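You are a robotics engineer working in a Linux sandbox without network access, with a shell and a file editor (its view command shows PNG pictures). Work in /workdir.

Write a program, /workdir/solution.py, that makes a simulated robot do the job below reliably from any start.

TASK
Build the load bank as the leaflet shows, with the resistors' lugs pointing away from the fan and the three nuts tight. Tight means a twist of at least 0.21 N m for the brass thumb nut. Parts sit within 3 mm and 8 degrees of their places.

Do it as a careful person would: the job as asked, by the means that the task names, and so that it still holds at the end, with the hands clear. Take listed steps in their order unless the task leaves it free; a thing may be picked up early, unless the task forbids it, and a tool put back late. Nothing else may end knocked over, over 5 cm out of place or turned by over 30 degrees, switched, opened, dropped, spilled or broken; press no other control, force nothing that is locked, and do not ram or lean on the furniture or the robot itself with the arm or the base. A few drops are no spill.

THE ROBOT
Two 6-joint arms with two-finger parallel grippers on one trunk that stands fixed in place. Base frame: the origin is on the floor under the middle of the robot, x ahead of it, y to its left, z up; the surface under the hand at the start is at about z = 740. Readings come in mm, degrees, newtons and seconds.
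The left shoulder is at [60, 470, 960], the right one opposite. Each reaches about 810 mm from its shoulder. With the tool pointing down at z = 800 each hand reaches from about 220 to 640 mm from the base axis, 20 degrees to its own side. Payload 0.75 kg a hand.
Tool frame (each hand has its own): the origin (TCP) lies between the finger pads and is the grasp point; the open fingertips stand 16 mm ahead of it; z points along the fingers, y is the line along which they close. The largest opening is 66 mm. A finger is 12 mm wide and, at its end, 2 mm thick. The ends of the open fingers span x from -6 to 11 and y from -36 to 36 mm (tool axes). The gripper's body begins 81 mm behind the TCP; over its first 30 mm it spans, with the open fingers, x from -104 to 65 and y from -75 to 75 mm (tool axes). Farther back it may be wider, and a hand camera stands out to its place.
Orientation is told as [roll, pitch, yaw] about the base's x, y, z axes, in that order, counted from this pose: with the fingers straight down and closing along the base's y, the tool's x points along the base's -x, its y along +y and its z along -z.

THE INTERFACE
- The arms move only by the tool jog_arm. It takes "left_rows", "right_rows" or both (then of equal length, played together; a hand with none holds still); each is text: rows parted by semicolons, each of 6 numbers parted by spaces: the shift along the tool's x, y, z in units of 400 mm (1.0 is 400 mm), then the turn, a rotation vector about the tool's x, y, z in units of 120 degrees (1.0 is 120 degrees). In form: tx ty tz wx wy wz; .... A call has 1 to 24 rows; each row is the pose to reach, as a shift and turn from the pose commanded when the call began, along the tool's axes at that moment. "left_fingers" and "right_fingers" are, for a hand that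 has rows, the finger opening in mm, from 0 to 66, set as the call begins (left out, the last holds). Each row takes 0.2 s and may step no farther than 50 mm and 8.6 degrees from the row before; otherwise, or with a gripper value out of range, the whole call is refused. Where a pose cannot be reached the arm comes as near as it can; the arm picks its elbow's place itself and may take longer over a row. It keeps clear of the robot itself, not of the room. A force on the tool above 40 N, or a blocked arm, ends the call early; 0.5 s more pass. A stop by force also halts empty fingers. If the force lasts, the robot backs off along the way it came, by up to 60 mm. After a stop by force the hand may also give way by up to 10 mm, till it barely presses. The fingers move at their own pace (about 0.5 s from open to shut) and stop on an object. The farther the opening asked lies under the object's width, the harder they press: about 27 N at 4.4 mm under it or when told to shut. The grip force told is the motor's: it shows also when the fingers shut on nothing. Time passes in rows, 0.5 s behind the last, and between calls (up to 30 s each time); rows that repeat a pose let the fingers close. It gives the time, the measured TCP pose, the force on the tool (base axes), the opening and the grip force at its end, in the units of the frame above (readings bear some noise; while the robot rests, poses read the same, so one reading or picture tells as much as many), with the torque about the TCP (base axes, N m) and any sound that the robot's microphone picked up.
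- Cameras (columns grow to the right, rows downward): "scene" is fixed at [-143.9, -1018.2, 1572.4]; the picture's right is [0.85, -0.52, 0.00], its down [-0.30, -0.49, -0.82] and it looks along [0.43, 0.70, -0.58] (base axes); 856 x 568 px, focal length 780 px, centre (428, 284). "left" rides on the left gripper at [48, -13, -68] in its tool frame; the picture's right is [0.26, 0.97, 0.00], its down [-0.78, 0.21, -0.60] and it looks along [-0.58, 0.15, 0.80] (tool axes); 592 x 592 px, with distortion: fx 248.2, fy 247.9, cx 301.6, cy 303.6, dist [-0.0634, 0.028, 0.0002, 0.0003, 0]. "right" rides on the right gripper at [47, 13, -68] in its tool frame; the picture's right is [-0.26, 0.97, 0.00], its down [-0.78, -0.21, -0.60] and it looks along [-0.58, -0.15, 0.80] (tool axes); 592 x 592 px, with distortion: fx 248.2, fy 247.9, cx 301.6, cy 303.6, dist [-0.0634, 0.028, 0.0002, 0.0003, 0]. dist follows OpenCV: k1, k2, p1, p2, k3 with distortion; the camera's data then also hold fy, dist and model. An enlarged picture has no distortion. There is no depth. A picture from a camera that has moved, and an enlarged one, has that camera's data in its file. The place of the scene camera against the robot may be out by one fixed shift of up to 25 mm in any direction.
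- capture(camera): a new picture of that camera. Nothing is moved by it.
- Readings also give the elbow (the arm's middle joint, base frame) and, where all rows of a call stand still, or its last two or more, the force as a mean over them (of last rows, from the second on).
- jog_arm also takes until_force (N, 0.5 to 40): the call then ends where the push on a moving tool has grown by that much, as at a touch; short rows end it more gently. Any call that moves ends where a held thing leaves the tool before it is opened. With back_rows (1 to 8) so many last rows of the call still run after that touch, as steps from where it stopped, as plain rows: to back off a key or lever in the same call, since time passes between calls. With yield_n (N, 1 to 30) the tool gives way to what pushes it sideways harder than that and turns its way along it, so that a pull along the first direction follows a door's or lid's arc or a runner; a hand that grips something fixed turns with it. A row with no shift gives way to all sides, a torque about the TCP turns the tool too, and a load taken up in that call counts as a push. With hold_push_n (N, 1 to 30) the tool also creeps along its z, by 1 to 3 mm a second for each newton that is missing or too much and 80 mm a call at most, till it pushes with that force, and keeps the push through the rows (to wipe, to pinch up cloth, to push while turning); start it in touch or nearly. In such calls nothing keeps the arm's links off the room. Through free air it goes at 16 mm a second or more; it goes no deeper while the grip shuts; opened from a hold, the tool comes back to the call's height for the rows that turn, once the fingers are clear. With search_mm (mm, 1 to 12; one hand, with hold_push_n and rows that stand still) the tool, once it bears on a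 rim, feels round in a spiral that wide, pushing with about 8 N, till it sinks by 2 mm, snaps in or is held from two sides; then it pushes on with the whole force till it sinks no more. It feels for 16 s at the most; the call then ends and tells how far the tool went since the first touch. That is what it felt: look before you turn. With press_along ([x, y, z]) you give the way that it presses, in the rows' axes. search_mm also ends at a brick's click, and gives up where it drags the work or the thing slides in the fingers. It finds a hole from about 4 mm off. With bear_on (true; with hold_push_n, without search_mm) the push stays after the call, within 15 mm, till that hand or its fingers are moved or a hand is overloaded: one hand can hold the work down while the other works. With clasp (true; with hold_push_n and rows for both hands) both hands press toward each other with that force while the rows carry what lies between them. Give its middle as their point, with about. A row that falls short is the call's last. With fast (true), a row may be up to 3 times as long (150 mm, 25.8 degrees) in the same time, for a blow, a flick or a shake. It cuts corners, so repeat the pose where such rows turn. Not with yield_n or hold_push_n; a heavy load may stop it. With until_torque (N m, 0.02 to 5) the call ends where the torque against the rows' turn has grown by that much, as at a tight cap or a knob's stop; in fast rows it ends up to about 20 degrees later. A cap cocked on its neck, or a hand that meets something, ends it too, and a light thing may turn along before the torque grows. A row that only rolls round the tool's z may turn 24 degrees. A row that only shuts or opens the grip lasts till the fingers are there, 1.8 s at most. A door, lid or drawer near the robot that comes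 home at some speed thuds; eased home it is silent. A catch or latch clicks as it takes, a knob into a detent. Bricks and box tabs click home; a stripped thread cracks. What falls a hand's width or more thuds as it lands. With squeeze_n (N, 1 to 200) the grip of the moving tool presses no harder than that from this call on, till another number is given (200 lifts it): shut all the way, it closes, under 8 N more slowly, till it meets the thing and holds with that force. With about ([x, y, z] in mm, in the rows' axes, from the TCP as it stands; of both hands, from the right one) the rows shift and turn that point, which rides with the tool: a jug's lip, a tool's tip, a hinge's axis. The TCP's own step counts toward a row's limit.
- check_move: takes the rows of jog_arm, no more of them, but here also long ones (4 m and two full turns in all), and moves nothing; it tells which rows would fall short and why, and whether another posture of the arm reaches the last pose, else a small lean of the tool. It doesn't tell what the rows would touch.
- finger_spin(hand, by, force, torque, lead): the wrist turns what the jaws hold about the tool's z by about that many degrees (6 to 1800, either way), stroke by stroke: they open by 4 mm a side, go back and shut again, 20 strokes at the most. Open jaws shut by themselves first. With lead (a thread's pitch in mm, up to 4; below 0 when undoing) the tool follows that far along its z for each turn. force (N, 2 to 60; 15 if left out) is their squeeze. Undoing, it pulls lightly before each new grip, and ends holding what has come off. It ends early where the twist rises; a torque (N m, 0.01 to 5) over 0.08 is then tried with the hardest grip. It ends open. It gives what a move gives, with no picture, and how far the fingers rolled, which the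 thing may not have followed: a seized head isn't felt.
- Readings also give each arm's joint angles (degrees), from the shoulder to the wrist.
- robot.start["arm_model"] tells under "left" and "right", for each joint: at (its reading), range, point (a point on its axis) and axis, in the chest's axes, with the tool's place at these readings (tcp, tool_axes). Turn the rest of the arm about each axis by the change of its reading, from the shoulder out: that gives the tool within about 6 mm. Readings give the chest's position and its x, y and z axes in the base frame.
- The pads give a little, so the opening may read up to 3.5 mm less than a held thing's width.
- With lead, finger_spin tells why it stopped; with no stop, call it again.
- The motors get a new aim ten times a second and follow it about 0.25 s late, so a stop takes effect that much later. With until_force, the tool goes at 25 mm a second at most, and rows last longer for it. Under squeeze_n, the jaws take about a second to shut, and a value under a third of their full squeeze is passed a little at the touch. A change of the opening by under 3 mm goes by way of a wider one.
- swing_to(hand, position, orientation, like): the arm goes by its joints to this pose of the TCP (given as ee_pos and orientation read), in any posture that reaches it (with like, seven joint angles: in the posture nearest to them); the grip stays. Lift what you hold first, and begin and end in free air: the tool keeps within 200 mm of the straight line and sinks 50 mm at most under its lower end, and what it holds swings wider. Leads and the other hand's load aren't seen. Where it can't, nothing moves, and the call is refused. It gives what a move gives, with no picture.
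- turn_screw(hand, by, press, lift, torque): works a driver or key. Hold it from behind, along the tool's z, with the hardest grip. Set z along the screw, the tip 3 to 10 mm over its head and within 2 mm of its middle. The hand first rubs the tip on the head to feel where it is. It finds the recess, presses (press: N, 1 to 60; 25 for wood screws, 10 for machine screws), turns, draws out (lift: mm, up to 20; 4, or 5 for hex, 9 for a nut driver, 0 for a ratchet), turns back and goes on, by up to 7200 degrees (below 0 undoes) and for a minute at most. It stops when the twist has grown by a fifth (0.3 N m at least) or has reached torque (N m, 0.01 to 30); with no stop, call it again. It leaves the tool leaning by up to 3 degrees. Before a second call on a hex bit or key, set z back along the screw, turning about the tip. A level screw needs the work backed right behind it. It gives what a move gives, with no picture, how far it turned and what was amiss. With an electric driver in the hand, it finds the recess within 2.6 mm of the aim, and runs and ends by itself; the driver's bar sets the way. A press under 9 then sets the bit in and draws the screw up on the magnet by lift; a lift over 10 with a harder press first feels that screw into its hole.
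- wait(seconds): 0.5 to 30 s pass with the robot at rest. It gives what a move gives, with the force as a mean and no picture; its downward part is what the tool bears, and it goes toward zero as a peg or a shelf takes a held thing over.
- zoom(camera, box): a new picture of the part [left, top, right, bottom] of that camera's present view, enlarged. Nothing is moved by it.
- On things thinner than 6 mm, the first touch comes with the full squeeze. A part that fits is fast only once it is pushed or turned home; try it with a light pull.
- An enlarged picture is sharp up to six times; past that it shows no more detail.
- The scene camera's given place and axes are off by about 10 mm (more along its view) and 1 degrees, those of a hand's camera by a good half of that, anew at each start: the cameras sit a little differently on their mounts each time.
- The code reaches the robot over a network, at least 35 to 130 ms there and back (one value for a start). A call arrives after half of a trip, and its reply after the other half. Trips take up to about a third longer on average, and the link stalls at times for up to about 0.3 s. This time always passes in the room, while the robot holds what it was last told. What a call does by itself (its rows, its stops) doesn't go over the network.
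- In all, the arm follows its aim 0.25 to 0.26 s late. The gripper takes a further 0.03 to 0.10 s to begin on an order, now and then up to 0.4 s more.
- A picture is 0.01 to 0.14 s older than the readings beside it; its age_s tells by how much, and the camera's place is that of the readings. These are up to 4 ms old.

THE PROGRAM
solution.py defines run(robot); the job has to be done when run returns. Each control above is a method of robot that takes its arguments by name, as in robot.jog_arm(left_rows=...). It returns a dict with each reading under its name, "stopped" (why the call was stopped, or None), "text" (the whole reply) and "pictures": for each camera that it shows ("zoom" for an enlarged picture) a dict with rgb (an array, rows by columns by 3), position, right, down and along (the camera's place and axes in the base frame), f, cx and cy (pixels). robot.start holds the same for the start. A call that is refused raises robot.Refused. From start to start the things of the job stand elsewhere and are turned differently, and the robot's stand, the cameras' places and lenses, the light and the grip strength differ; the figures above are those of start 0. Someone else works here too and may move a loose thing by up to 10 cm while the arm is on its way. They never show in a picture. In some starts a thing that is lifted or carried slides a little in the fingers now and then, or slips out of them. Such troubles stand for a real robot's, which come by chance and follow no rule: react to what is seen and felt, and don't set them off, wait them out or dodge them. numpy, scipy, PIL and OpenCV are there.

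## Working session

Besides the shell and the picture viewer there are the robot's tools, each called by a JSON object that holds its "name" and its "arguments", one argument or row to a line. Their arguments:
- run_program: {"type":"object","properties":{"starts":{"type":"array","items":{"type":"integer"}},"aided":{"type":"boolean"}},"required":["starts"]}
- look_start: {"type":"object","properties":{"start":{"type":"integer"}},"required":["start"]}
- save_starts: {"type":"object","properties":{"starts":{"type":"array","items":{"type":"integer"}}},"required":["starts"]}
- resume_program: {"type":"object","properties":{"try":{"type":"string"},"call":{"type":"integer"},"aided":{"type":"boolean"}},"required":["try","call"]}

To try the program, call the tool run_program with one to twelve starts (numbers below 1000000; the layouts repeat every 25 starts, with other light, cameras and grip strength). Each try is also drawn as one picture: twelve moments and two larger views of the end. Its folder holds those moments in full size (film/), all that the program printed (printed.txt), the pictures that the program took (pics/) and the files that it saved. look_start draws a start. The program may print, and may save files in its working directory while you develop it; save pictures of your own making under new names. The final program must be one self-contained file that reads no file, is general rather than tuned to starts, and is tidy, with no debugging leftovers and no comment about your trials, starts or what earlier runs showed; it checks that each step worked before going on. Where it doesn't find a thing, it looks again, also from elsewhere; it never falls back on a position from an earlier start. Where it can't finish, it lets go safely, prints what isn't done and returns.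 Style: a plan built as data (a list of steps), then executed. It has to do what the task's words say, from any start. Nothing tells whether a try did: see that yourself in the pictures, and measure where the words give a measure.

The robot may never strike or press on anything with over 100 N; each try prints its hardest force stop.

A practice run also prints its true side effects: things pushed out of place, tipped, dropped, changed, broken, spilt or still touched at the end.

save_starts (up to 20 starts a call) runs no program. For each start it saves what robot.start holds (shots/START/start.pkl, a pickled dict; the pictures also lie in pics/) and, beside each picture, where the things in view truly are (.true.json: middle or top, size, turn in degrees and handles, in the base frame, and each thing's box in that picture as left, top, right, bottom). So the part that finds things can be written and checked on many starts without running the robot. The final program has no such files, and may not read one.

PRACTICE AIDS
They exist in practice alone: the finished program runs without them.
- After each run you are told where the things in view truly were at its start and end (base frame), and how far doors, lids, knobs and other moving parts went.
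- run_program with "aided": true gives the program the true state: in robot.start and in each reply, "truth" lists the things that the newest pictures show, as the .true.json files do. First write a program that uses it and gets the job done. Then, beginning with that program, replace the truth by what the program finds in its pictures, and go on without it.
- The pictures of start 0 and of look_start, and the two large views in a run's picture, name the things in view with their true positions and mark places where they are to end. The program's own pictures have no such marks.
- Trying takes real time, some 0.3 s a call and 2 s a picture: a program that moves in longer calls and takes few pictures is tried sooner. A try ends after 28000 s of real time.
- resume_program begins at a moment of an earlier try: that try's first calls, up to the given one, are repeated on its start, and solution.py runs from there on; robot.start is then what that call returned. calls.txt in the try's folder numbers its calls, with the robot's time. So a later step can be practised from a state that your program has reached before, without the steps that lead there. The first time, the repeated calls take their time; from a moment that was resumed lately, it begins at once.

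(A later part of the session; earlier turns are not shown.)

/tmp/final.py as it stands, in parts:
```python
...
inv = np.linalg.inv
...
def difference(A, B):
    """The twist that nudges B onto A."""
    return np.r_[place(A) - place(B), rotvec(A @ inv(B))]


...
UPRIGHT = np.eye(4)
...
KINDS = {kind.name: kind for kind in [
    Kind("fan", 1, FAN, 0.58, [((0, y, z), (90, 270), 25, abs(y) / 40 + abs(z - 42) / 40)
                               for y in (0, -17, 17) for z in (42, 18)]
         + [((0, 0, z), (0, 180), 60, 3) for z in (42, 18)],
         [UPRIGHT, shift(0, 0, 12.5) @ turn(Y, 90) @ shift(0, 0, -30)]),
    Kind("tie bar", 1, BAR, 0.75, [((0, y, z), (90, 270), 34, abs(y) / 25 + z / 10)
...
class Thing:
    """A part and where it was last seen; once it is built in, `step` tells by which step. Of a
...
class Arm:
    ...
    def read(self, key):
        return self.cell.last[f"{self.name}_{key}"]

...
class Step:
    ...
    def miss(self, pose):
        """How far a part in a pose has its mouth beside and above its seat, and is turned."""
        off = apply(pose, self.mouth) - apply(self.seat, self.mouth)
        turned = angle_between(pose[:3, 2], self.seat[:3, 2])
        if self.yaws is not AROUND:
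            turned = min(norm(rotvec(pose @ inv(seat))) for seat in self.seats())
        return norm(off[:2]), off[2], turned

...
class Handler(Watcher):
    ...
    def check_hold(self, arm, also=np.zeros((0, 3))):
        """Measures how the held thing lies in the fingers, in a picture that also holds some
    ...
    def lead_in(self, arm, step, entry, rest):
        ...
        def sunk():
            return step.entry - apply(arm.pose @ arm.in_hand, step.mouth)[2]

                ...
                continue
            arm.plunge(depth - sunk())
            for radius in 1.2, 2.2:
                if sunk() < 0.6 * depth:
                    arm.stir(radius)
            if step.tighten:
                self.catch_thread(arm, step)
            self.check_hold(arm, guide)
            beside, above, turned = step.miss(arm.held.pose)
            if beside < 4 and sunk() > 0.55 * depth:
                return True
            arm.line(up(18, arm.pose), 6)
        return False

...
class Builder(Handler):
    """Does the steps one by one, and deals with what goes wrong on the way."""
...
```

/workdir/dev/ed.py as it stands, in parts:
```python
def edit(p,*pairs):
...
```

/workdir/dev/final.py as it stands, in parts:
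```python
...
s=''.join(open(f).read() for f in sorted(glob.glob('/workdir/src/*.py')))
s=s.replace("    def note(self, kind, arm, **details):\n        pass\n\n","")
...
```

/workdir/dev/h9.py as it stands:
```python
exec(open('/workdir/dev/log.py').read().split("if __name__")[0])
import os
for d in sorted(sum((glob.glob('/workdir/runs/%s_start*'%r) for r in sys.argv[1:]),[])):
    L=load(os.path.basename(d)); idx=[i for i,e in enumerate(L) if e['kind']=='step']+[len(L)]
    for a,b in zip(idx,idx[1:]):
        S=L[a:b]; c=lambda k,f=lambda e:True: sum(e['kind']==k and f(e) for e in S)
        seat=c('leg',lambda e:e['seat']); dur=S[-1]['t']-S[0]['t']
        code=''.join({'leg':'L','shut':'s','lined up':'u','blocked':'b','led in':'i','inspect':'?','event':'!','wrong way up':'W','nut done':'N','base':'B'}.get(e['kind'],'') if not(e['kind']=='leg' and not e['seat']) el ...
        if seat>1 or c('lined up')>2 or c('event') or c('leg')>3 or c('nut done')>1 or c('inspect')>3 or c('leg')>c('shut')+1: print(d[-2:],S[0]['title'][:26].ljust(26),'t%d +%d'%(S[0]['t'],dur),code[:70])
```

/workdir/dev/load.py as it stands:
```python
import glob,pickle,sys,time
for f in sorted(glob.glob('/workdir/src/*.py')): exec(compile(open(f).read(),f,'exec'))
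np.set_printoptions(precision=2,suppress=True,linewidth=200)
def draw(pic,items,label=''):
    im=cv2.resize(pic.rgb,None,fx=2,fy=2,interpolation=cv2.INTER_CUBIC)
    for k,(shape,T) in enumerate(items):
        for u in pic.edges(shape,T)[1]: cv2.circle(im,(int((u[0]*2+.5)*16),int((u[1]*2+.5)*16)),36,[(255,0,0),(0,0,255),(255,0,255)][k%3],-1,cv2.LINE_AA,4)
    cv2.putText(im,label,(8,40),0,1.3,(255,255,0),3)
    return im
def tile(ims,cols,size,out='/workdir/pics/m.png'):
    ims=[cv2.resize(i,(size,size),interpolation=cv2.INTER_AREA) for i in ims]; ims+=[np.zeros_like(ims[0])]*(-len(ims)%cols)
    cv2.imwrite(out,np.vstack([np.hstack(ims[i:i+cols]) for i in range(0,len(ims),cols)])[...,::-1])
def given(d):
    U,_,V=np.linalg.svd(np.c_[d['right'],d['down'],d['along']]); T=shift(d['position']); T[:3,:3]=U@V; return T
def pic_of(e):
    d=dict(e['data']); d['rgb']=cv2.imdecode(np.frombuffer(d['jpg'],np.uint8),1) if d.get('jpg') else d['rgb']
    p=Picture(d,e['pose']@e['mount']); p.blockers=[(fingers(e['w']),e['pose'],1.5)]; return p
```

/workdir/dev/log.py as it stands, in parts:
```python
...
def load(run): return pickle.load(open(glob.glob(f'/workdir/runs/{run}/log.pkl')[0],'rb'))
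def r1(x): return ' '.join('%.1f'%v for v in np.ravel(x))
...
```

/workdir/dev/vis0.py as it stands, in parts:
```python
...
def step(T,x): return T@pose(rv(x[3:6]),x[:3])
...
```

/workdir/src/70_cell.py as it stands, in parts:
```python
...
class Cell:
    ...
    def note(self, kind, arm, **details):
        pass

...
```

```bash
cd /workdir; python3 - <<'E'
exec(open('/workdir/dev/log.py').read().split("if __name__")[0])
L=load('029_start73'); st=pickle.load(open('/workdir/runs/029_start73/state_05.pkl','rb'))
c=Builder.__new__(Builder); c.things=[]; c.slid=False; c.active=None; c.last={}
class A(Arm):
    pose=None; width=30; q=np.zeros(6)
    def close_up(s,*a): return s.pic
a=A.__new__(A); a.cell=c
for i in 551,557:
    e=L[i]; a.pose=e['pose']; a.mount=e['mount']; a.pic=pic_of(L[max(k for k in range(i) if L[k]['kind']=='picture')]); a.width=e['w']
    if i==551: a.held=Thing(KINDS['resistor'],e['guess']); a.in_hand=inv(a.pose)@e['guess']; a.held.lugs=True
    g=a.pose@a.in_hand
    t=time.time(); print(c.check_hold(a) is not None,difference(a.held.pose,g),a.held.lugs,time.time()-t)
E
python3 - <<'E'
exec(open('/workdir/dev/ed.py').read())
edit('80_hands.py',
("            beside, above, turned = step.miss(arm.held.pose)\n            self.note(\"led in\", arm, beside=beside, depth=sunk(), turned=turned)\n            if beside < 4 and",
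 "            self.note(\"led in\", arm, miss=step.miss(arm.held.pose), depth=sunk())\n            if step.miss(arm.held.pose)[0] < 4 and"))
E
rm -rf /tmp/src_030; cp -r src /tmp/src_030; ./build.sh dev/logs.py
```

```text
True [ 0.7  -0.86 -0.28 -0.49 -0.69  1.9 ] True 0.2941164970397949
True [-0.04  0.05  0.12  0.03 -0.05  0.48] True 0.29479002952575684
2711 solution.py
```

{"name": "run_program", "arguments": {
  "starts": [97,98,100,108,85,86,63,39,41,68,71,49],
  "aided": false
}}

```text
start 97: the program ran to its end; ended at 1806 s after 1192 calls; force stops 0; side effects: none; picture: runs/030_start97/film.png
truly, at the start (base frame, mm): ceramic bush middle [331.0, 213.0, 756.0], turned -48.0 degrees; ceramic bush middle [395.0, -270.0, 758.0], turned -180.0 degrees; green resistor middle [498.0, 231.0, 793.0], turned -85.0 degrees; ceramic bush middle [532.0, 285.0, 756.0], turned 49.0 degrees; ceramic bush middle [395.0, -330.0, 758.0], turned -180.0 degrees; brown resistor middle [388.0, -205.0, 793.0], turned -44.0 degrees; ceramic bush middle [656.0, 160.0, 756.0], turned -24.0 degrees; ceramic bush middle [395.0, -390.0, 758.0], turned -180.0 degrees; black resistor middle [407.0, 283.0, 793.0], turned 47.0 degrees; red tie bar middle [595.0, 160.0, 763.0], turned -90.0 degrees; cooling fan middle [521.0, -399.0, 778.0], turned 128.0 degrees; brass thumb nut middle [334.0, -4.0, 755.0], turned -73.0 degrees; brass thumb nut middle [412.0, 167.0, 755.0], turned -109.0 degrees; brass thumb nut middle [322.0, -210.0, 755.0], turned 34.0 degrees; load bank kit board middle [495.0, -90.0, 750.0], turned -90.0 degrees; load bank base middle [520.0, -90.0, 818.0], turned -90.0 degrees
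truly, at the end (base frame, mm): ceramic bush middle [488.0, -24.0, 766.0], turned -165.0 degrees; ceramic bush middle [491.0, -89.0, 859.0], turned -27.0 degrees; green resistor middle [482.0, -24.0, 813.0], turned -88.0 degrees; ceramic bush middle [491.0, -89.0, 766.0], turned 140.0 degrees; ceramic bush middle [489.0, -24.0, 859.0], turned -28.0 degrees; brown resistor middle [485.0, -89.0, 813.0], turned -87.0 degrees; ceramic bush middle [494.0, -154.0, 766.0], turned -69.0 degrees; ceramic bush middle [494.0, -154.0, 859.0], turned -42.0 degrees; black resistor middle [488.0, -154.0, 813.0], turned -88.0 degrees; red tie bar middle [491.0, -90.0, 871.0], turned -88.0 degrees; cooling fan middle [557.0, -86.0, 788.0], turned -88.0 degrees; brass thumb nut middle [488.0, -24.0, 881.0], turned -122.0 degrees; brass thumb nut middle [494.0, -154.0, 881.0], turned -83.0 degrees; brass thumb nut middle [491.0, -89.0, 881.0], turned 26.0 degrees
The load bank is built and its nuts are tight.
steps [78, 78, 121, 169, 218, 309, 378, 437, 530, 571, 623, 661, 707, 1102, 1473, 1720, 1760] legs 17 events [] nuts [0.48, 0.39, 0.34, 0.37, 0.3]

start 98: the program ran to its end; ended at 1883 s after 1310 calls; force stops 0; side effects: none; picture: runs/030_start98/film.png
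truly, at the start (base frame, mm): ceramic bush middle [355.0, 88.0, 752.0], turned -55.0 degrees; ceramic bush middle [445.0, -220.0, 758.0], turned 180.0 degrees; green resistor middle [677.0, -55.0, 793.0], turned -95.0 degrees; ceramic bush middle [462.0, -52.0, 756.0], turned 154.0 degrees; ceramic bush middle [445.0, -280.0, 758.0], turned 180.0 degrees; brown resistor middle [380.0, -310.0, 793.0], turned 140.0 degrees; ceramic bush middle [351.0, 313.0, 748.0], turned -87.0 degrees; ceramic bush middle [445.0, -340.0, 758.0], turned 180.0 degrees; black resistor middle [680.0, 84.0, 793.0], turned 100.0 degrees; red tie bar middle [645.0, 210.0, 763.0], turned -90.0 degrees; cooling fan middle [514.0, -426.0, 778.0], turned 83.0 degrees; brass thumb nut middle [388.0, 202.0, 755.0], turned -63.0 degrees; brass thumb nut middle [502.0, -296.0, 755.0], turned -120.0 degrees; brass thumb nut middle [537.0, 117.0, 755.0], turned 129.0 degrees; load bank kit board middle [545.0, -40.0, 750.0], turned -90.0 degrees; load bank base middle [570.0, -40.0, 818.0], turned -90.0 degrees
truly, at the end (base frame, mm): ceramic bush middle [511.0, 15.0, 766.0], turned 82.0 degrees; ceramic bush middle [514.0, -50.0, 859.0], turned -27.0 degrees; green resistor middle [505.0, 14.0, 813.0], turned -87.0 degrees; ceramic bush middle [511.0, 15.0, 859.0], turned -27.0 degrees; brown resistor middle [508.0, -51.0, 813.0], turned -87.0 degrees; ceramic bush middle [518.0, -115.0, 766.0], turned -65.0 degrees; ceramic bush middle [518.0, -115.0, 859.0], turned -42.0 degrees; black resistor middle [512.0, -115.0, 813.0], turned -87.0 degrees; red tie bar middle [515.0, -51.0, 871.0], turned -87.0 degrees; cooling fan middle [580.0, -46.0, 788.0], turned -87.0 degrees; brass thumb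 nut middle [511.0, 15.0, 881.0], turned 136.0 degrees; brass thumb nut middle [514.0, -50.0, 881.0], turned 86.0 degrees; brass thumb nut middle [518.0, -115.0, 881.0], turned 117.0 degrees
The load bank is built and its nuts are tight.
steps [78, 128, 199, 258, 302, 384, 434, 490, 595, 642, 689, 726, 766, 1148, 1545, 1788, 1832] legs 19 events [] nuts [0.41, 0.36, 0.3, 0.37, 0.41]

start 100: the program ran to its end; ended at 1239 s after 908 calls; force stops 0; side effects: none; picture: runs/030_start100/film.png
truly, at the start (base frame, mm): ceramic bush middle [409.0, 192.0, 756.0], turned 115.0 degrees; ceramic bush middle [395.0, -370.0, 758.0], turned 180.0 degrees; green resistor middle [641.0, -121.0, 793.0], turned -34.0 degrees; ceramic bush middle [387.0, 127.0, 756.0], turned 71.0 degrees; ceramic bush middle [395.0, -430.0, 758.0], turned 180.0 degrees; brown resistor middle [440.0, -325.0, 793.0], turned 95.0 degrees; ceramic bush middle [305.0, -14.0, 748.0], turned -118.0 degrees; ceramic bush middle [395.0, -490.0, 758.0], turned 180.0 degrees; black resistor middle [509.0, 53.0, 793.0], turned 82.0 degrees; red tie bar middle [595.0, 60.0, 763.0], turned -90.0 degrees; cooling fan middle [540.0, -499.0, 778.0], turned 136.0 degrees; brass thumb nut middle [323.0, -145.0, 755.0], turned -117.0 degrees; brass thumb nut middle [312.0, -209.0, 751.0], turned -108.0 degrees; brass thumb nut middle [649.0, -323.0, 755.0], turned -18.0 degrees; load bank kit board middle [495.0, -190.0, 750.0], turned -90.0 degrees; load bank base middle [520.0, -190.0, 818.0], turned -90.0 degrees
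truly, at the end (base frame, mm): ceramic bush middle [494.0, -255.0, 766.0], turned 56.0 degrees; green resistor middle [487.0, -127.0, 813.0], turned -91.0 degrees; ceramic bush middle [494.0, -191.0, 766.0], turned -20.0 degrees; ceramic bush middle [494.0, -255.0, 859.0], turned 180.0 degrees; brown resistor middle [487.0, -191.0, 813.0], turned -89.0 degrees; ceramic bush middle [494.0, -126.0, 766.0], turned 92.0 degrees; ceramic bush middle [494.0, -190.0, 859.0], turned 180.0 degrees; black resistor middle [488.0, -255.0, 813.0], turned -90.0 degrees; red tie bar middle [494.0, -191.0, 871.0], turned 91.0 degrees; cooling fan middle [560.0, -190.0, 788.0], turned 90.0 degrees; brass thumb nut middle [494.0, -125.0, 881.0], turned 121.0 degrees; brass thumb nut middle [494.0, -255.0, 882.0], turned -140.0 degrees; brass thumb nut middle [494.0, -190.0, 881.0], turned -19.0 degrees
The load bank is built and its nuts are tight.
steps [68, 68, 102, 150, 197, 279, 327, 374, 473, 517, 557, 590, 668, 848, 1022, 1202, 1217] legs 17 events [] nuts [0.37, 0.38, 0.39, 0.39, 0.41]

start 108: the program ran to its end; ended at 1405 s after 968 calls; force stops 0; side effects: none; picture: runs/030_start108/film.png
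truly, at the start (base frame, mm): ceramic bush middle [516.0, 169.0, 756.0], turned -32.0 degrees; ceramic bush middle [395.0, -370.0, 758.0], turned -180.0 degrees; green resistor middle [400.0, 141.0, 793.0], turned -97.0 degrees; ceramic bush middle [659.0, -140.0, 756.0], turned 27.0 degrees; ceramic bush middle [395.0, -430.0, 758.0], turned -180.0 degrees; brown resistor middle [566.0, -452.0, 793.0], turned -61.0 degrees; ceramic bush middle [458.0, 120.0, 756.0], turned 46.0 degrees; ceramic bush middle [395.0, -490.0, 758.0], turned -180.0 degrees; black resistor middle [333.0, 45.0, 793.0], turned -65.0 degrees; red tie bar middle [595.0, 60.0, 763.0], turned -90.0 degrees; cooling fan middle [378.0, -295.0, 778.0], turned -152.0 degrees; brass thumb nut middle [422.0, -58.0, 755.0], turned 78.0 degrees; brass thumb nut middle [411.0, 15.0, 755.0], turned 79.0 degrees; brass thumb nut middle [668.0, -69.0, 755.0], turned -100.0 degrees; load bank kit board middle [495.0, -190.0, 750.0], turned -90.0 degrees; load bank base middle [520.0, -190.0, 818.0], turned -90.0 degrees
truly, at the end (base frame, mm): green resistor middle [488.0, -125.0, 813.0], turned -90.0 degrees; ceramic bush middle [494.0, -125.0, 766.0], turned -3.0 degrees; ceramic bush middle [495.0, -190.0, 859.0], turned -180.0 degrees; brown resistor middle [489.0, -189.0, 813.0], turned -90.0 degrees; black resistor middle [489.0, -254.0, 813.0], turned -90.0 degrees; red tie bar middle [495.0, -190.0, 871.0], turned -90.0 degrees; cooling fan middle [560.0, -190.0, 788.0], turned -90.0 degrees; brass thumb nut middle [494.0, -190.0, 881.0], turned -34.0 degrees; brass thumb nut middle [494.0, -255.0, 881.0], turned -2.0 degrees; brass thumb nut middle [494.0, -125.0, 881.0], turned 101.0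 degrees
The load bank is built and its nuts are tight.
steps [71, 71, 154, 206, 298, 397, 489, 539, 583, 631, 669, 722, 807, 995, 1177, 1365, 1381] legs 19 events [] nuts [0.41, 0.36, 0.33, 0.29, 0.36]

start 85: the program ran to its end; ended at 1895 s after 1278 calls; force stops 0; side effects: none; picture: runs/030_start85/film.png
truly, at the start (base frame, mm): ceramic bush middle [306.0, -41.0, 753.0], turned 61.0 degrees; ceramic bush middle [395.0, -170.0, 758.0], turned 180.0 degrees; green resistor middle [361.0, 48.0, 793.0], turned -38.0 degrees; ceramic bush middle [666.0, 284.0, 756.0], turned -12.0 degrees; ceramic bush middle [395.0, -230.0, 758.0], turned 180.0 degrees; brown resistor middle [330.0, -342.0, 793.0], turned -100.0 degrees; ceramic bush middle [308.0, 358.0, 753.0], turned -153.0 degrees; ceramic bush middle [395.0, -290.0, 758.0], turned 180.0 degrees; black resistor middle [502.0, 374.0, 793.0], turned 56.0 degrees; red tie bar middle [595.0, 260.0, 763.0], turned -90.0 degrees; cooling fan middle [547.0, -318.0, 778.0], turned 66.0 degrees; brass thumb nut middle [651.0, -85.0, 755.0], turned -131.0 degrees; brass thumb nut middle [347.0, -106.0, 755.0], turned -178.0 degrees; brass thumb nut middle [344.0, 112.0, 755.0], turned 12.0 degrees; load bank kit board middle [495.0, 10.0, 750.0], turned -90.0 degrees; load bank base middle [520.0, 10.0, 818.0], turned -90.0 degrees
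truly, at the end (base frame, mm): ceramic bush middle [501.0, 14.0, 766.0], turned -93.0 degrees; ceramic bush middle [501.0, 14.0, 859.0], turned 57.0 degrees; green resistor middle [497.0, 78.0, 813.0], turned -93.0 degrees; ceramic bush middle [504.0, 78.0, 766.0], turned -37.0 degrees; ceramic bush middle [497.0, -51.0, 859.0], turned 86.0 degrees; brown resistor middle [495.0, 14.0, 813.0], turned -93.0 degrees; ceramic bush middle [504.0, 78.0, 859.0], turned 12.0 degrees; black resistor middle [491.0, -50.0, 813.0], turned -93.0 degrees; red tie bar middle [501.0, 14.0, 871.0], turned -93.0 degrees; cooling fan middle [567.0, 10.0, 788.0], turned 87.0 degrees; brass thumb nut middle [497.0, -52.0, 881.0], turned 63.0 degrees; brass thumb nut middle [500.0, 13.0, 881.0], turned 120.0 degrees; brass thumb nut middle [504.0, 78.0, 881.0], turned -16.0 degrees
The load bank is built and its nuts are tight.
steps [76, 76, 111, 158, 209, 278, 323, 379, 460, 505, 553, 590, 628, 991, 1407, 1809, 1855] legs 15 events [] nuts [0.39, 0.45, 0.54, 0.43, 0.38]

start 86: the program ran to its end; ended at 1598 s after 1098 calls; force stops 0; side effects: none; picture: runs/030_start86/film.png
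truly, at the start (base frame, mm): ceramic bush middle [320.0, 148.0, 756.0], turned 100.0 degrees; ceramic bush middle [345.0, -270.0, 758.0], turned 180.0 degrees; green resistor middle [349.0, -174.0, 793.0], turned -30.0 degrees; ceramic bush middle [263.0, -94.0, 754.0], turned 69.0 degrees; ceramic bush middle [345.0, -330.0, 758.0], turned 180.0 degrees; brown resistor middle [588.0, -164.0, 793.0], turned -44.0 degrees; ceramic bush middle [429.0, 247.0, 756.0], turned 115.0 degrees; ceramic bush middle [345.0, -390.0, 758.0], turned 180.0 degrees; black resistor middle [267.0, 357.0, 753.0], turned -176.0 degrees; red tie bar middle [545.0, 160.0, 763.0], turned -90.0 degrees; cooling fan middle [347.0, -96.0, 778.0], turned 139.0 degrees; brass thumb nut middle [293.0, 50.0, 755.0], turned -8.0 degrees; brass thumb nut middle [263.0, 108.0, 752.0], turned 69.0 degrees; brass thumb nut middle [275.0, 2.0, 755.0], turned 166.0 degrees; load bank kit board middle [445.0, -90.0, 750.0], turned -90.0 degrees; load bank base middle [470.0, -90.0, 818.0], turned -90.0 degrees
truly, at the end (base frame, mm): ceramic bush middle [445.0, -91.0, 766.0], turned 55.0 degrees; ceramic bush middle [444.0, -91.0, 859.0], turned -76.0 degrees; green resistor middle [439.0, -26.0, 813.0], turned -90.0 degrees; ceramic bush middle [444.0, -26.0, 766.0], turned -113.0 degrees; ceramic bush middle [445.0, -26.0, 859.0], turned -30.0 degrees; brown resistor middle [438.0, -91.0, 813.0], turned -90.0 degrees; ceramic bush middle [444.0, -156.0, 766.0], turned -111.0 degrees; ceramic bush middle [444.0, -156.0, 859.0], turned 180.0 degrees; black resistor middle [438.0, -156.0, 813.0], turned -90.0 degrees; red tie bar middle [444.0, -92.0, 871.0], turned -90.0 degrees; cooling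 fan middle [510.0, -91.0, 788.0], turned -90.0 degrees; brass thumb nut middle [444.0, -26.0, 881.0], turned 55.0 degrees; brass thumb nut middle [444.0, -156.0, 881.0], turned 119.0 degrees; brass thumb nut middle [444.0, -91.0, 881.0], turned 106.0 degrees
The load bank is built and its nuts are tight.
steps [78, 78, 118, 170, 213, 307, 374, 419, 513, 560, 597, 642, 680, 1105, 1279, 1516, 1563] legs 16 events [] nuts [0.49, 0.34, 0.32, 0.49, 0.29]

start 63: the program ran to its end; ended at 1569 s after 1071 calls; force stops 0; side effects: none; picture: runs/030_start63/film.png
truly, at the start (base frame, mm): ceramic bush middle [362.0, 269.0, 756.0], turned 54.0 degrees; ceramic bush middle [395.0, -270.0, 758.0], turned -180.0 degrees; green resistor middle [528.0, 261.0, 793.0], turned -64.0 degrees; ceramic bush middle [437.0, 139.0, 756.0], turned 20.0 degrees; ceramic bush middle [395.0, -330.0, 758.0], turned -180.0 degrees; brown resistor middle [457.0, -374.0, 793.0], turned -117.0 degrees; ceramic bush middle [452.0, 286.0, 756.0], turned 35.0 degrees; ceramic bush middle [395.0, -390.0, 758.0], turned -180.0 degrees; black resistor middle [518.0, 84.0, 793.0], turned 77.0 degrees; red tie bar middle [595.0, 160.0, 763.0], turned -90.0 degrees; cooling fan middle [639.0, -379.0, 778.0], turned 110.0 degrees; brass thumb nut middle [341.0, 193.0, 755.0], turned 43.0 degrees; brass thumb nut middle [313.0, 63.0, 752.0], turned 102.0 degrees; brass thumb nut middle [310.0, -417.0, 749.0], turned -51.0 degrees; load bank kit board middle [495.0, -90.0, 750.0], turned -90.0 degrees; load bank base middle [520.0, -90.0, 818.0], turned -90.0 degrees
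truly, at the end (base frame, mm): ceramic bush middle [495.0, -25.0, 766.0], turned 174.0 degrees; green resistor middle [489.0, -26.0, 813.0], turned -91.0 degrees; brown resistor middle [489.0, -89.0, 813.0], turned -88.0 degrees; ceramic bush middle [495.0, -155.0, 766.0], turned 96.0 degrees; black resistor middle [488.0, -154.0, 813.0], turned -90.0 degrees; red tie bar middle [495.0, -90.0, 871.0], turned -90.0 degrees; cooling fan middle [561.0, -90.0, 788.0], turned -90.0 degrees; brass thumb nut middle [495.0, -155.0, 881.0], turned 32.0 degrees; brass thumb nut middle [495.0, -25.0, 881.0], turned -134.0 degrees; brass thumb nut middle [495.0, -90.0, 881.0], turned -66.0 degrees
The load bank is built and its nuts are tight.
steps [76, 76, 113, 169, 222, 308, 372, 432, 528, 582, 627, 671, 707, 1103, 1305, 1495, 1536] legs 16 events [] nuts [0.4, 0.28, 0.33, 0.4, 0.29]

start 39: the program ran to its end; ended at 1344 s after 941 calls; force stops 0; side effects: none; picture: runs/030_start39/film.png
truly, at the start (base frame, mm): ceramic bush middle [601.0, -42.0, 756.0], turned -30.0 degrees; ceramic bush middle [345.0, -320.0, 758.0], turned 180.0 degrees; green resistor middle [610.0, 21.0, 793.0], turned 170.0 degrees; ceramic bush middle [319.0, -98.0, 756.0], turned 160.0 degrees; ceramic bush middle [345.0, -380.0, 758.0], turned 180.0 degrees; brown resistor middle [313.0, -528.0, 793.0], turned -37.0 degrees; ceramic bush middle [303.0, 190.0, 756.0], turned 94.0 degrees; ceramic bush middle [345.0, -440.0, 758.0], turned 180.0 degrees; black resistor middle [305.0, 247.0, 793.0], turned 156.0 degrees; red tie bar middle [545.0, 110.0, 763.0], turned -90.0 degrees; cooling fan middle [525.0, -298.0, 778.0], turned 19.0 degrees; brass thumb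 nut middle [391.0, 29.0, 755.0], turned -32.0 degrees; brass thumb nut middle [576.0, -216.0, 755.0], turned -72.0 degrees; brass thumb nut middle [298.0, -191.0, 755.0], turned 82.0 degrees; load bank base middle [470.0, -140.0, 818.0], turned -90.0 degrees; load bank kit board middle [445.0, -140.0, 750.0], turned -90.0 degrees
truly, at the end (base frame, mm): ceramic bush middle [445.0, -141.0, 766.0], turned -75.0 degrees; ceramic bush middle [444.0, -76.0, 859.0], turned 151.0 degrees; green resistor middle [438.0, -75.0, 813.0], turned -90.0 degrees; ceramic bush middle [444.0, -76.0, 766.0], turned -155.0 degrees; ceramic bush middle [444.0, -206.0, 859.0], turned 180.0 degrees; brown resistor middle [439.0, -141.0, 813.0], turned -89.0 degrees; ceramic bush middle [444.0, -206.0, 766.0], turned 153.0 degrees; ceramic bush middle [444.0, -141.0, 859.0], turned 180.0 degrees; black resistor middle [437.0, -207.0, 813.0], turned -90.0 degrees; red tie bar middle [445.0, -142.0, 871.0], turned -90.0 degrees; cooling fan middle [510.0, -141.0, 788.0], turned 90.0 degrees; brass thumb nut middle [444.0, -141.0, 881.0], turned -105.0 degrees; brass thumb nut middle [444.0, -206.0, 881.0], turned 169.0 degrees; brass thumb nut middle [444.0, -76.0, 881.0], turned 62.0 degrees
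The load bank is built and its nuts are tight.
steps [74, 74, 112, 169, 231, 278, 396, 442, 533, 575, 623, 660, 696, 877, 1097, 1300, 1315] legs 17 events [] nuts [0.31, 0.36, 0.32, 0.38, 0.32]

start 41: the program ran to its end; ended at 1476 s after 993 calls; force stops 0; side effects: none; picture: runs/030_start41/film.png
truly, at the start (base frame, mm): ceramic bush middle [608.0, 124.0, 756.0], turned 56.0 degrees; ceramic bush middle [345.0, -220.0, 758.0], turned 180.0 degrees; green resistor middle [613.0, 257.0, 793.0], turned 5.0 degrees; ceramic bush middle [292.0, 219.0, 756.0], turned -23.0 degrees; ceramic bush middle [345.0, -280.0, 758.0], turned 180.0 degrees; brown resistor middle [280.0, 23.0, 793.0], turned 101.0 degrees; ceramic bush middle [388.0, 233.0, 756.0], turned 6.0 degrees; ceramic bush middle [345.0, -340.0, 758.0], turned 180.0 degrees; black resistor middle [445.0, 132.0, 793.0], turned 84.0 degrees; red tie bar middle [545.0, 210.0, 763.0], turned -90.0 degrees; cooling fan middle [418.0, -343.0, 778.0], turned 149.0 degrees; brass thumb nut middle [346.0, -86.0, 755.0], turned -78.0 degrees; brass thumb nut middle [291.0, -181.0, 755.0], turned 115.0 degrees; brass thumb nut middle [571.0, 69.0, 755.0], turned 169.0 degrees; load bank base middle [470.0, -40.0, 818.0], turned -90.0 degrees; load bank kit board middle [445.0, -40.0, 750.0], turned -90.0 degrees
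truly, at the end (base frame, mm): ceramic bush middle [445.0, 24.0, 766.0], turned 26.0 degrees; ceramic bush middle [445.0, 24.0, 859.0], turned -46.0 degrees; green resistor middle [439.0, 25.0, 813.0], turned -91.0 degrees; ceramic bush middle [445.0, -106.0, 766.0], turned 108.0 degrees; ceramic bush middle [445.0, -41.0, 859.0], turned -90.0 degrees; brown resistor middle [439.0, -41.0, 813.0], turned -89.0 degrees; ceramic bush middle [445.0, -41.0, 766.0], turned 141.0 degrees; ceramic bush middle [445.0, -106.0, 859.0], turned -119.0 degrees; black resistor middle [440.0, -106.0, 813.0], turned -89.0 degrees; red tie bar middle [445.0, -42.0, 871.0], turned -90.0 degrees; cooling fan middle [511.0, -41.0, 788.0], turned 91.0 degrees; brass thumb nut middle [445.0, 24.0, 881.0], turned -115.0 degrees; brass thumb nut middle [445.0, -41.0, 881.0], turned -171.0 degrees; brass thumb nut middle [445.0, -106.0, 881.0], turned 129.0 degrees
The load bank is built and its nuts are tight.
steps [73, 73, 113, 180, 230, 282, 329, 378, 472, 515, 559, 597, 632, 992, 1174, 1386, 1435] legs 15 events [] nuts [0.45, 0.36, 0.32, 0.43, 0.39]

start 68: the program ran to its end; ended at 2084 s after 1332 calls; force stops 0; side effects: none; picture: runs/030_start68/film.png
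truly, at the start (base frame, mm): ceramic bush middle [362.0, 158.0, 756.0], turned -124.0 degrees; ceramic bush middle [395.0, -170.0, 758.0], turned 180.0 degrees; green resistor middle [423.0, 212.0, 793.0], turned 66.0 degrees; ceramic bush middle [335.0, 279.0, 756.0], turned -138.0 degrees; ceramic bush middle [395.0, -230.0, 758.0], turned 180.0 degrees; brown resistor middle [396.0, -343.0, 793.0], turned 60.0 degrees; ceramic bush middle [635.0, 138.0, 756.0], turned -56.0 degrees; ceramic bush middle [395.0, -290.0, 758.0], turned 180.0 degrees; black resistor middle [478.0, 353.0, 793.0], turned 116.0 degrees; red tie bar middle [595.0, 260.0, 763.0], turned -90.0 degrees; cooling fan middle [656.0, -287.0, 778.0], turned 165.0 degrees; brass thumb nut middle [612.0, -149.0, 755.0], turned 69.0 degrees; brass thumb nut middle [303.0, -175.0, 747.0], turned 138.0 degrees; brass thumb nut middle [314.0, 86.0, 752.0], turned 103.0 degrees; load bank kit board middle [495.0, 10.0, 750.0], turned -90.0 degrees; load bank base middle [520.0, 10.0, 818.0], turned -90.0 degrees
truly, at the end (base frame, mm): ceramic bush middle [494.0, 9.0, 859.0], turned 63.0 degrees; green resistor middle [485.0, 72.0, 813.0], turned -88.0 degrees; ceramic bush middle [492.0, 73.0, 859.0], turned 47.0 degrees; brown resistor middle [489.0, 9.0, 813.0], turned -89.0 degrees; ceramic bush middle [492.0, 73.0, 766.0], turned -66.0 degrees; red tie bar middle [494.0, 9.0, 871.0], turned -88.0 degrees; brass thumb nut middle [494.0, 8.0, 881.0], turned 5.0 degrees; brass thumb nut middle [492.0, 73.0, 881.0], turned -118.0 degrees
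The load bank is built and its nuts are tight.
steps [75, 75, 118, 186, 230, 279, 340, 432, 528, 580, 632, 670, 706, 1094, 1570, 1986, 2034] legs 15 events [] nuts [0.49, 0.44, 0.44, 0.36, 0.37]

start 71: the program ran to its end; ended at 1511 s after 1024 calls; force stops 0; side effects: none; picture: runs/030_start71/film.png
truly, at the start (base frame, mm): ceramic bush middle [439.0, 65.0, 756.0], turned -176.0 degrees; ceramic bush middle [395.0, -270.0, 758.0], turned -180.0 degrees; green resistor middle [636.0, -172.0, 793.0], turned 8.0 degrees; ceramic bush middle [311.0, -31.0, 753.0], turned 127.0 degrees; ceramic bush middle [395.0, -330.0, 758.0], turned -180.0 degrees; brown resistor middle [628.0, -47.0, 793.0], turned 143.0 degrees; ceramic bush middle [323.0, 190.0, 756.0], turned 97.0 degrees; ceramic bush middle [395.0, -390.0, 758.0], turned -180.0 degrees; black resistor middle [648.0, 50.0, 793.0], turned 3.0 degrees; red tie bar middle [595.0, 160.0, 763.0], turned -90.0 degrees; cooling fan middle [565.0, -254.0, 778.0], turned 92.0 degrees; brass thumb nut middle [414.0, -101.0, 755.0], turned 22.0 degrees; brass thumb nut middle [397.0, -198.0, 755.0], turned 155.0 degrees; brass thumb nut middle [310.0, -342.0, 749.0], turned 122.0 degrees; load bank kit board middle [495.0, -90.0, 750.0], turned -90.0 degrees; load bank base middle [520.0, -90.0, 818.0], turned -90.0 degrees
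truly, at the end (base frame, mm): ceramic bush middle [494.0, -90.0, 766.0], turned 134.0 degrees; ceramic bush middle [495.0, -90.0, 859.0], turned 1.0 degrees; green resistor middle [488.0, -25.0, 813.0], turned -90.0 degrees; ceramic bush middle [494.0, -25.0, 766.0], turned -45.0 degrees; ceramic bush middle [495.0, -25.0, 859.0], turned -30.0 degrees; brown resistor middle [488.0, -89.0, 813.0], turned -91.0 degrees; ceramic bush middle [495.0, -155.0, 766.0], turned 142.0 degrees; black resistor middle [488.0, -154.0, 813.0], turned -90.0 degrees; red tie bar middle [495.0, -90.0, 871.0], turned -90.0 degrees; cooling fan middle [560.0, -90.0, 788.0], turned 90.0 degrees; brass thumb nut middle [494.0, -25.0, 881.0], turned 2.0 degrees; brass thumb nut middle [495.0, -155.0, 881.0], turned -28.0 degrees; brass thumb nut middle [494.0, -90.0, 881.0], turned -24.0 degrees
The load bank is built and its nuts are tight.
steps [68, 68, 102, 160, 206, 244, 321, 398, 504, 547, 593, 636, 674, 1063, 1248, 1436, 1477] legs 16 events [] nuts [0.38, 0.33, 0.35, 0.38, 0.37]

start 49: the program ran to its end; ended at 1147 s after 858 calls; force stops 0; side effects: none; picture: runs/030_start49/film.png
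truly, at the start (base frame, mm): ceramic bush middle [259.0, -336.0, 753.0], turned 89.0 degrees; ceramic bush middle [345.0, -420.0, 758.0], turned 180.0 degrees; green resistor middle [401.0, -69.0, 793.0], turned -101.0 degrees; ceramic bush middle [599.0, -112.0, 756.0], turned 165.0 degrees; ceramic bush middle [345.0, -480.0, 758.0], turned 180.0 degrees; brown resistor middle [499.0, -579.0, 793.0], turned -18.0 degrees; ceramic bush middle [350.0, 108.0, 756.0], turned -11.0 degrees; ceramic bush middle [345.0, -540.0, 758.0], turned 180.0 degrees; black resistor middle [274.0, -209.0, 793.0], turned -134.0 degrees; red tie bar middle [545.0, 10.0, 763.0], turned -90.0 degrees; cooling fan middle [418.0, -531.0, 778.0], turned -114.0 degrees; brass thumb nut middle [398.0, -395.0, 755.0], turned -24.0 degrees; brass thumb nut middle [398.0, 5.0, 755.0], turned 27.0 degrees; brass thumb nut middle [535.0, -395.0, 755.0], turned 180.0 degrees; load bank base middle [470.0, -240.0, 818.0], turned -90.0 degrees; load bank kit board middle [445.0, -240.0, 750.0], turned -90.0 degrees
truly, at the end (base frame, mm): green resistor middle [437.0, -176.0, 813.0], turned -90.0 degrees; ceramic bush middle [443.0, -241.0, 766.0], turned 135.0 degrees; brown resistor middle [437.0, -241.0, 813.0], turned -91.0 degrees; ceramic bush middle [443.0, -176.0, 766.0], turned -101.0 degrees; ceramic bush middle [443.0, -241.0, 859.0], turned 180.0 degrees; black resistor middle [437.0, -305.0, 813.0], turned -89.0 degrees; red tie bar middle [442.0, -240.0, 871.0], turned 90.0 degrees; cooling fan middle [510.0, -241.0, 788.0], turned -90.0 degrees; brass thumb nut middle [443.0, -241.0, 881.0], turned 11.0 degrees; brass thumb nut middle [443.0, -306.0, 882.0], turned 95.0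 degrees; brass thumb nut middle [443.0, -176.0, 881.0], turned 108.0 degrees; load bank kit board middle [444.0, -241.0, 750.0], turned -90.0 degrees; load bank base middle [468.0, -241.0, 818.0], turned -90.0 degrees
The load bank is built and its nuts are tight.
steps [80, 80, 120, 183, 227, 274, 327, 377, 435, 479, 515, 546, 586, 774, 947, 1109, 1126] legs 14 events [] nuts [0.31, 0.39, 0.34, 0.35, 0.45]
```

View /workdir/runs/030_start68/film.png

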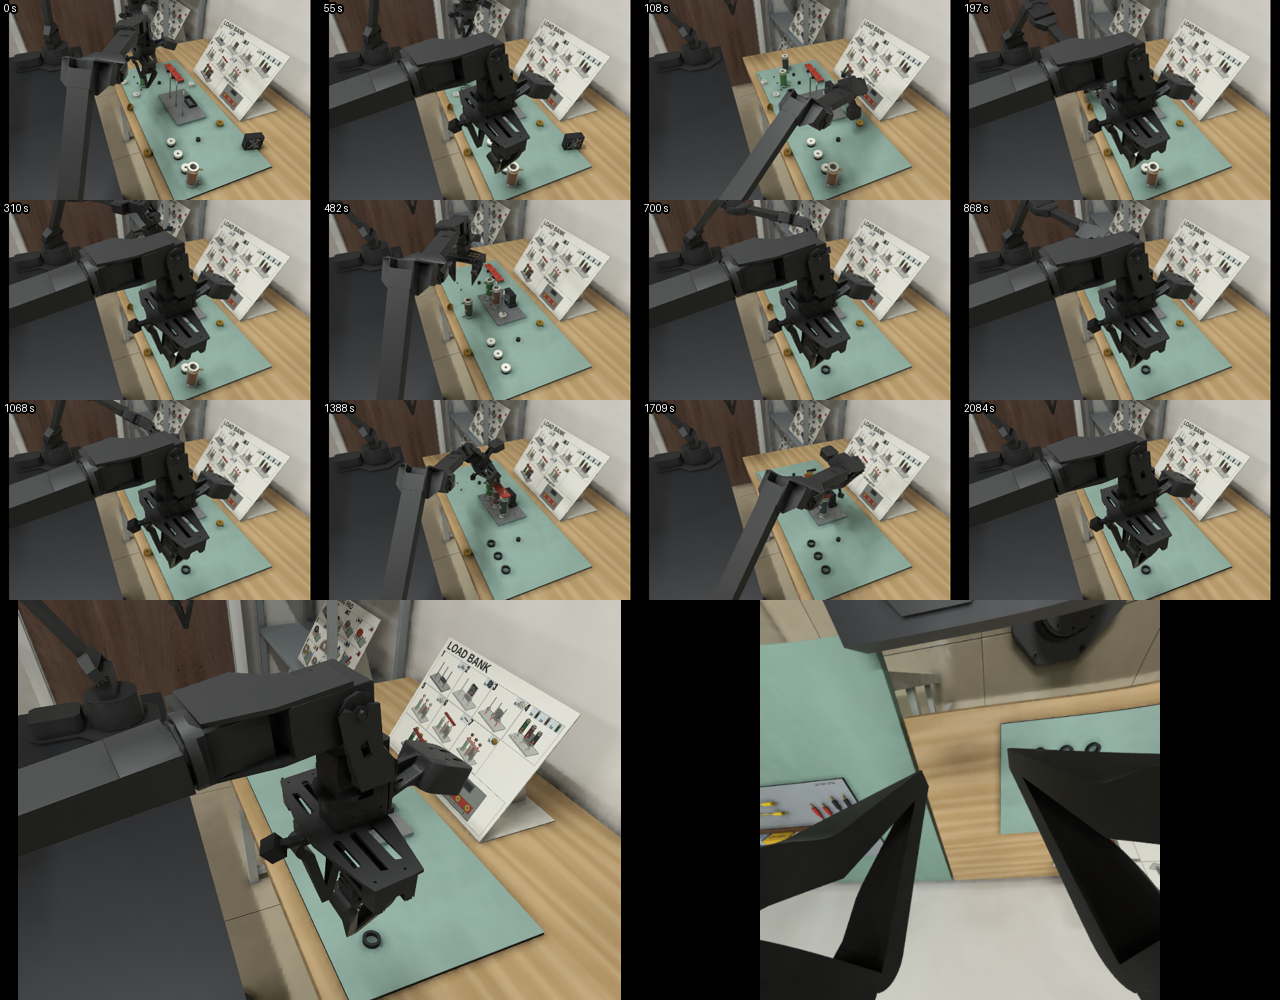

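```bash
cd /workdir; rm -rf runs/030_start*/pics; python3 dev/h9.py 030; for s in 97 98 100 108 85 86 63 39 41 68 71 49; do python3 - $s <<'E'
import sys
s=sys.argv[1]; sys.argv=['x']
exec(open('/workdir/dev/log.py').read().split("if __name__")[0])
L=load('030_start'+s)
print(s,[(int(e['t']),'q%.2f'%e['quality'],r1(difference(e['fit'],UPRIGHT)[[0,1,5]])) for e in L if e['kind']=='base'],'gaps',[round(float(e['gap']),1) for e in L if e['kind']=='nut done'])
E
done
```

```text
39 nut tight on the middle ro t877 +220 BLLsui?N
49 green resistor on the left t274 +53 Lsui????
49 brown resistor on the midd t327 +49 Lsui????
49 black resistor on the righ t377 +58 Lsui????
97 [(1105, 'q0.95', '-3.8 1.1 2.2'), (1476, 'q0.96', '-0.4 0.7 0.2')] gaps [-0.3, -0.3, -0.4, -0.1, -0.5]
98 [(128, 'q0.89', '1.5 2.4 3.1'), (1156, 'q0.87', '-0.9 -0.7 0.0'), (1549, 'q0.93', '-0.1 0.6 0.1')] gaps [0.1, 0.0, 0.5, 0.0, -0.3]
100 [(855, 'q0.98', '-0.4 0.3 0.2'), (1028, 'q1.00', '-0.2 0.1 0.1')] gaps [0.9, 1.0, 1.1, 0.4, 0.9]
108 [(1002, 'q0.94', '-0.5 0.6 0.3'), (1184, 'q0.96', '-0.1 0.1 0.0')] gaps [0.3, 0.8, 0.6, 0.7, 0.9]
85 [(993, 'q0.82', '4.8 3.4 -2.5'), (1409, 'q0.91', '-0.7 -0.4 -0.4')] gaps [0.1, -0.2, -0.5, -0.2, -0.2]
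86 [(1113, 'q0.98', '-0.1 -0.2 -0.1'), (1290, 'q0.96', '-0.2 0.1 0.1')] gaps [-0.3, 0.9, 0.9, -0.4, 0.8]
63 [(1106, 'q0.92', '-0.1 0.3 0.1'), (1315, 'q0.97', '-0.3 0.4 0.0')] gaps [0.2, 0.7, 0.5, -0.1, 1.2]
39 [(883, 'q0.88', '-0.4 0.1 0.1'), (1104, 'q0.90', '-0.5 0.2 0.2')] gaps [0.4, 0.7, 0.5, 0.5, 1.3]
41 [(1000, 'q0.81', '0.8 -0.4 -0.2'), (1184, 'q0.94', '-0.7 0.8 0.1')] gaps [0.1, 0.3, 0.9, -0.2, 0.9]
68 [(346, 'q0.90', '-2.8 0.4 1.6'), (1097, 'q0.90', '0.2 -0.5 0.5'), (1573, 'q0.83', '0.0 1.1 -0.2')] gaps [0.0, -0.5, -0.1, 0.3, -0.5]
71 [(1066, 'q0.93', '-0.3 0.6 0.1'), (1258, 'q0.96', '-0.2 0.3 0.0')] gaps [-0.0, 0.1, 0.9, 0.0, 0.8]
49 [(780, 'q0.79', '-0.5 0.1 0.2'), (953, 'q0.87', '-0.2 -0.1 0.0')] gaps [0.6, 0.8, 0.6, -0.0, 0.6]
```

```bash
cd /workdir && ls && ls src dev && cat dev/final.py && grep -n "TIME_LIMIT" src/*.py && df -h /workdir | tail -1
```

```text
build.sh
dev
pics
runs
shots
show_truth.py
solution.py
src
start0
dev:
a10.py
a11.py
a12.py
a13.py
a14.py
a15.py
a16.py
a17.py
a18.py
a19.py
a2.py
a20.py
a21.py
a22.py
a23.py
a24.py
a25.py
a26.py
a27.py
a28.py
a29.py
a3.py
a30.py
a31.py
a32.py
a33.py
a34.py
a35.py
a4.py
a5.py
a6.py
a7.py
a8.py
a9.py
b1.py
b2.py
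b3.py
b4.py
b5.py
b6.py
b7.py
b8.py
b9.py
base.py
c1.py
c2.py
c3.py
c4.py
c5.py
c6.py
c7.py
d1.py
d2.py
d3.py
d4.py
d5.py
d6.py
d7.py
d8.py
d9.py
det.py
dims.py
e1.py
e10.py
e11.py
e12.py
e13.py
e14.py
e2.py
e20.py
e21.py
e3.py
e4.py
e5.py
e6.py
e7.py
e8.py
e9.py
ed.py
f1.py
f2.py
f3.py
f4.py
f5.py
f6.py
f7.py
f8.py
final.py
g1.py
g2.py
g3.py
g4.py
g5.py
g6.py
g7.py
g8.py
g9.py
h1.py
h10.py
h2.py
h3.py
h4.py
h5.py
h6.py
h7.py
h8.py
h9.py
lib0.py
load.py
log.py
logs.py
mkstate.py
mont.py
mounts.pkl
replay.py
see.py
state.py
trims.py
truthmap.py
vis0.py
x_common.py

src:
10_geom.py
20_kit.py
30_vision.py
35_survey.py
40_arm.py
50_plan.py
60_steps.py
70_cell.py
75_watch.py
80_hands.py
85_nuts.py
90_job.py
# builds the tidy program: src without the note calls. final.py OUT
import glob,re,sys,ast
s=''.join(open(f).read() for f in sorted(glob.glob('/workdir/src/*.py')))
s=s.replace("    def note(self, kind, arm, **details):\n        pass\n\n","")
s=''.join(l for l in s.splitlines(True) if not re.match(r'\s*self(\.cell)?\.note\(',l))
s=s.replace("        before = self.pose\n        self.trim(np.array(min(options)[1]))\n","        self.trim(np.array(min(options)[1]))\n")
tree=ast.parse(s); assert 'note(' not in s.replace('note_tint(','')
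for f in ast.walk(tree):
    if isinstance(f,ast.FunctionDef):
        st={n.id for n in ast.walk(f) if isinstance(n,ast.Name) and isinstance(n.ctx,ast.Store)}|{a.arg for a in f.args.args}
        ld={n.id for n in ast.walk(f) if isinstance(n,ast.Name) and isinstance(n.ctx,ast.Load)}
        if st-ld-{'_','self'}: print('unused in',f.name,st-ld-{'_','self'})
names=[n.name for n in ast.walk(tree) if isinstance(n,(ast.FunctionDef,ast.ClassDef))]+[t.id for n in tree.body if isinstance(n,ast.Assign) for x in n.targets for t in ast.walk(x) if isinstance(t,ast.Name)]
print('used once:',[n for n in names if len(re.findall(r'\b'+n+r'\b',s))<2 and not n.startswith('__')])
print('long:',[i+1 for i,l in enumerate(s.splitlines()) if len(l)>120],'lines',s.count('\n'))
open(sys.argv[1],'w').write(s)
src/90_job.py:7:TIME_LIMIT = 3600.0
src/90_job.py:178:            if self.last["clock"] > TIME_LIMIT:
/dev/vda        252G  3.6G   78G   5% /
```

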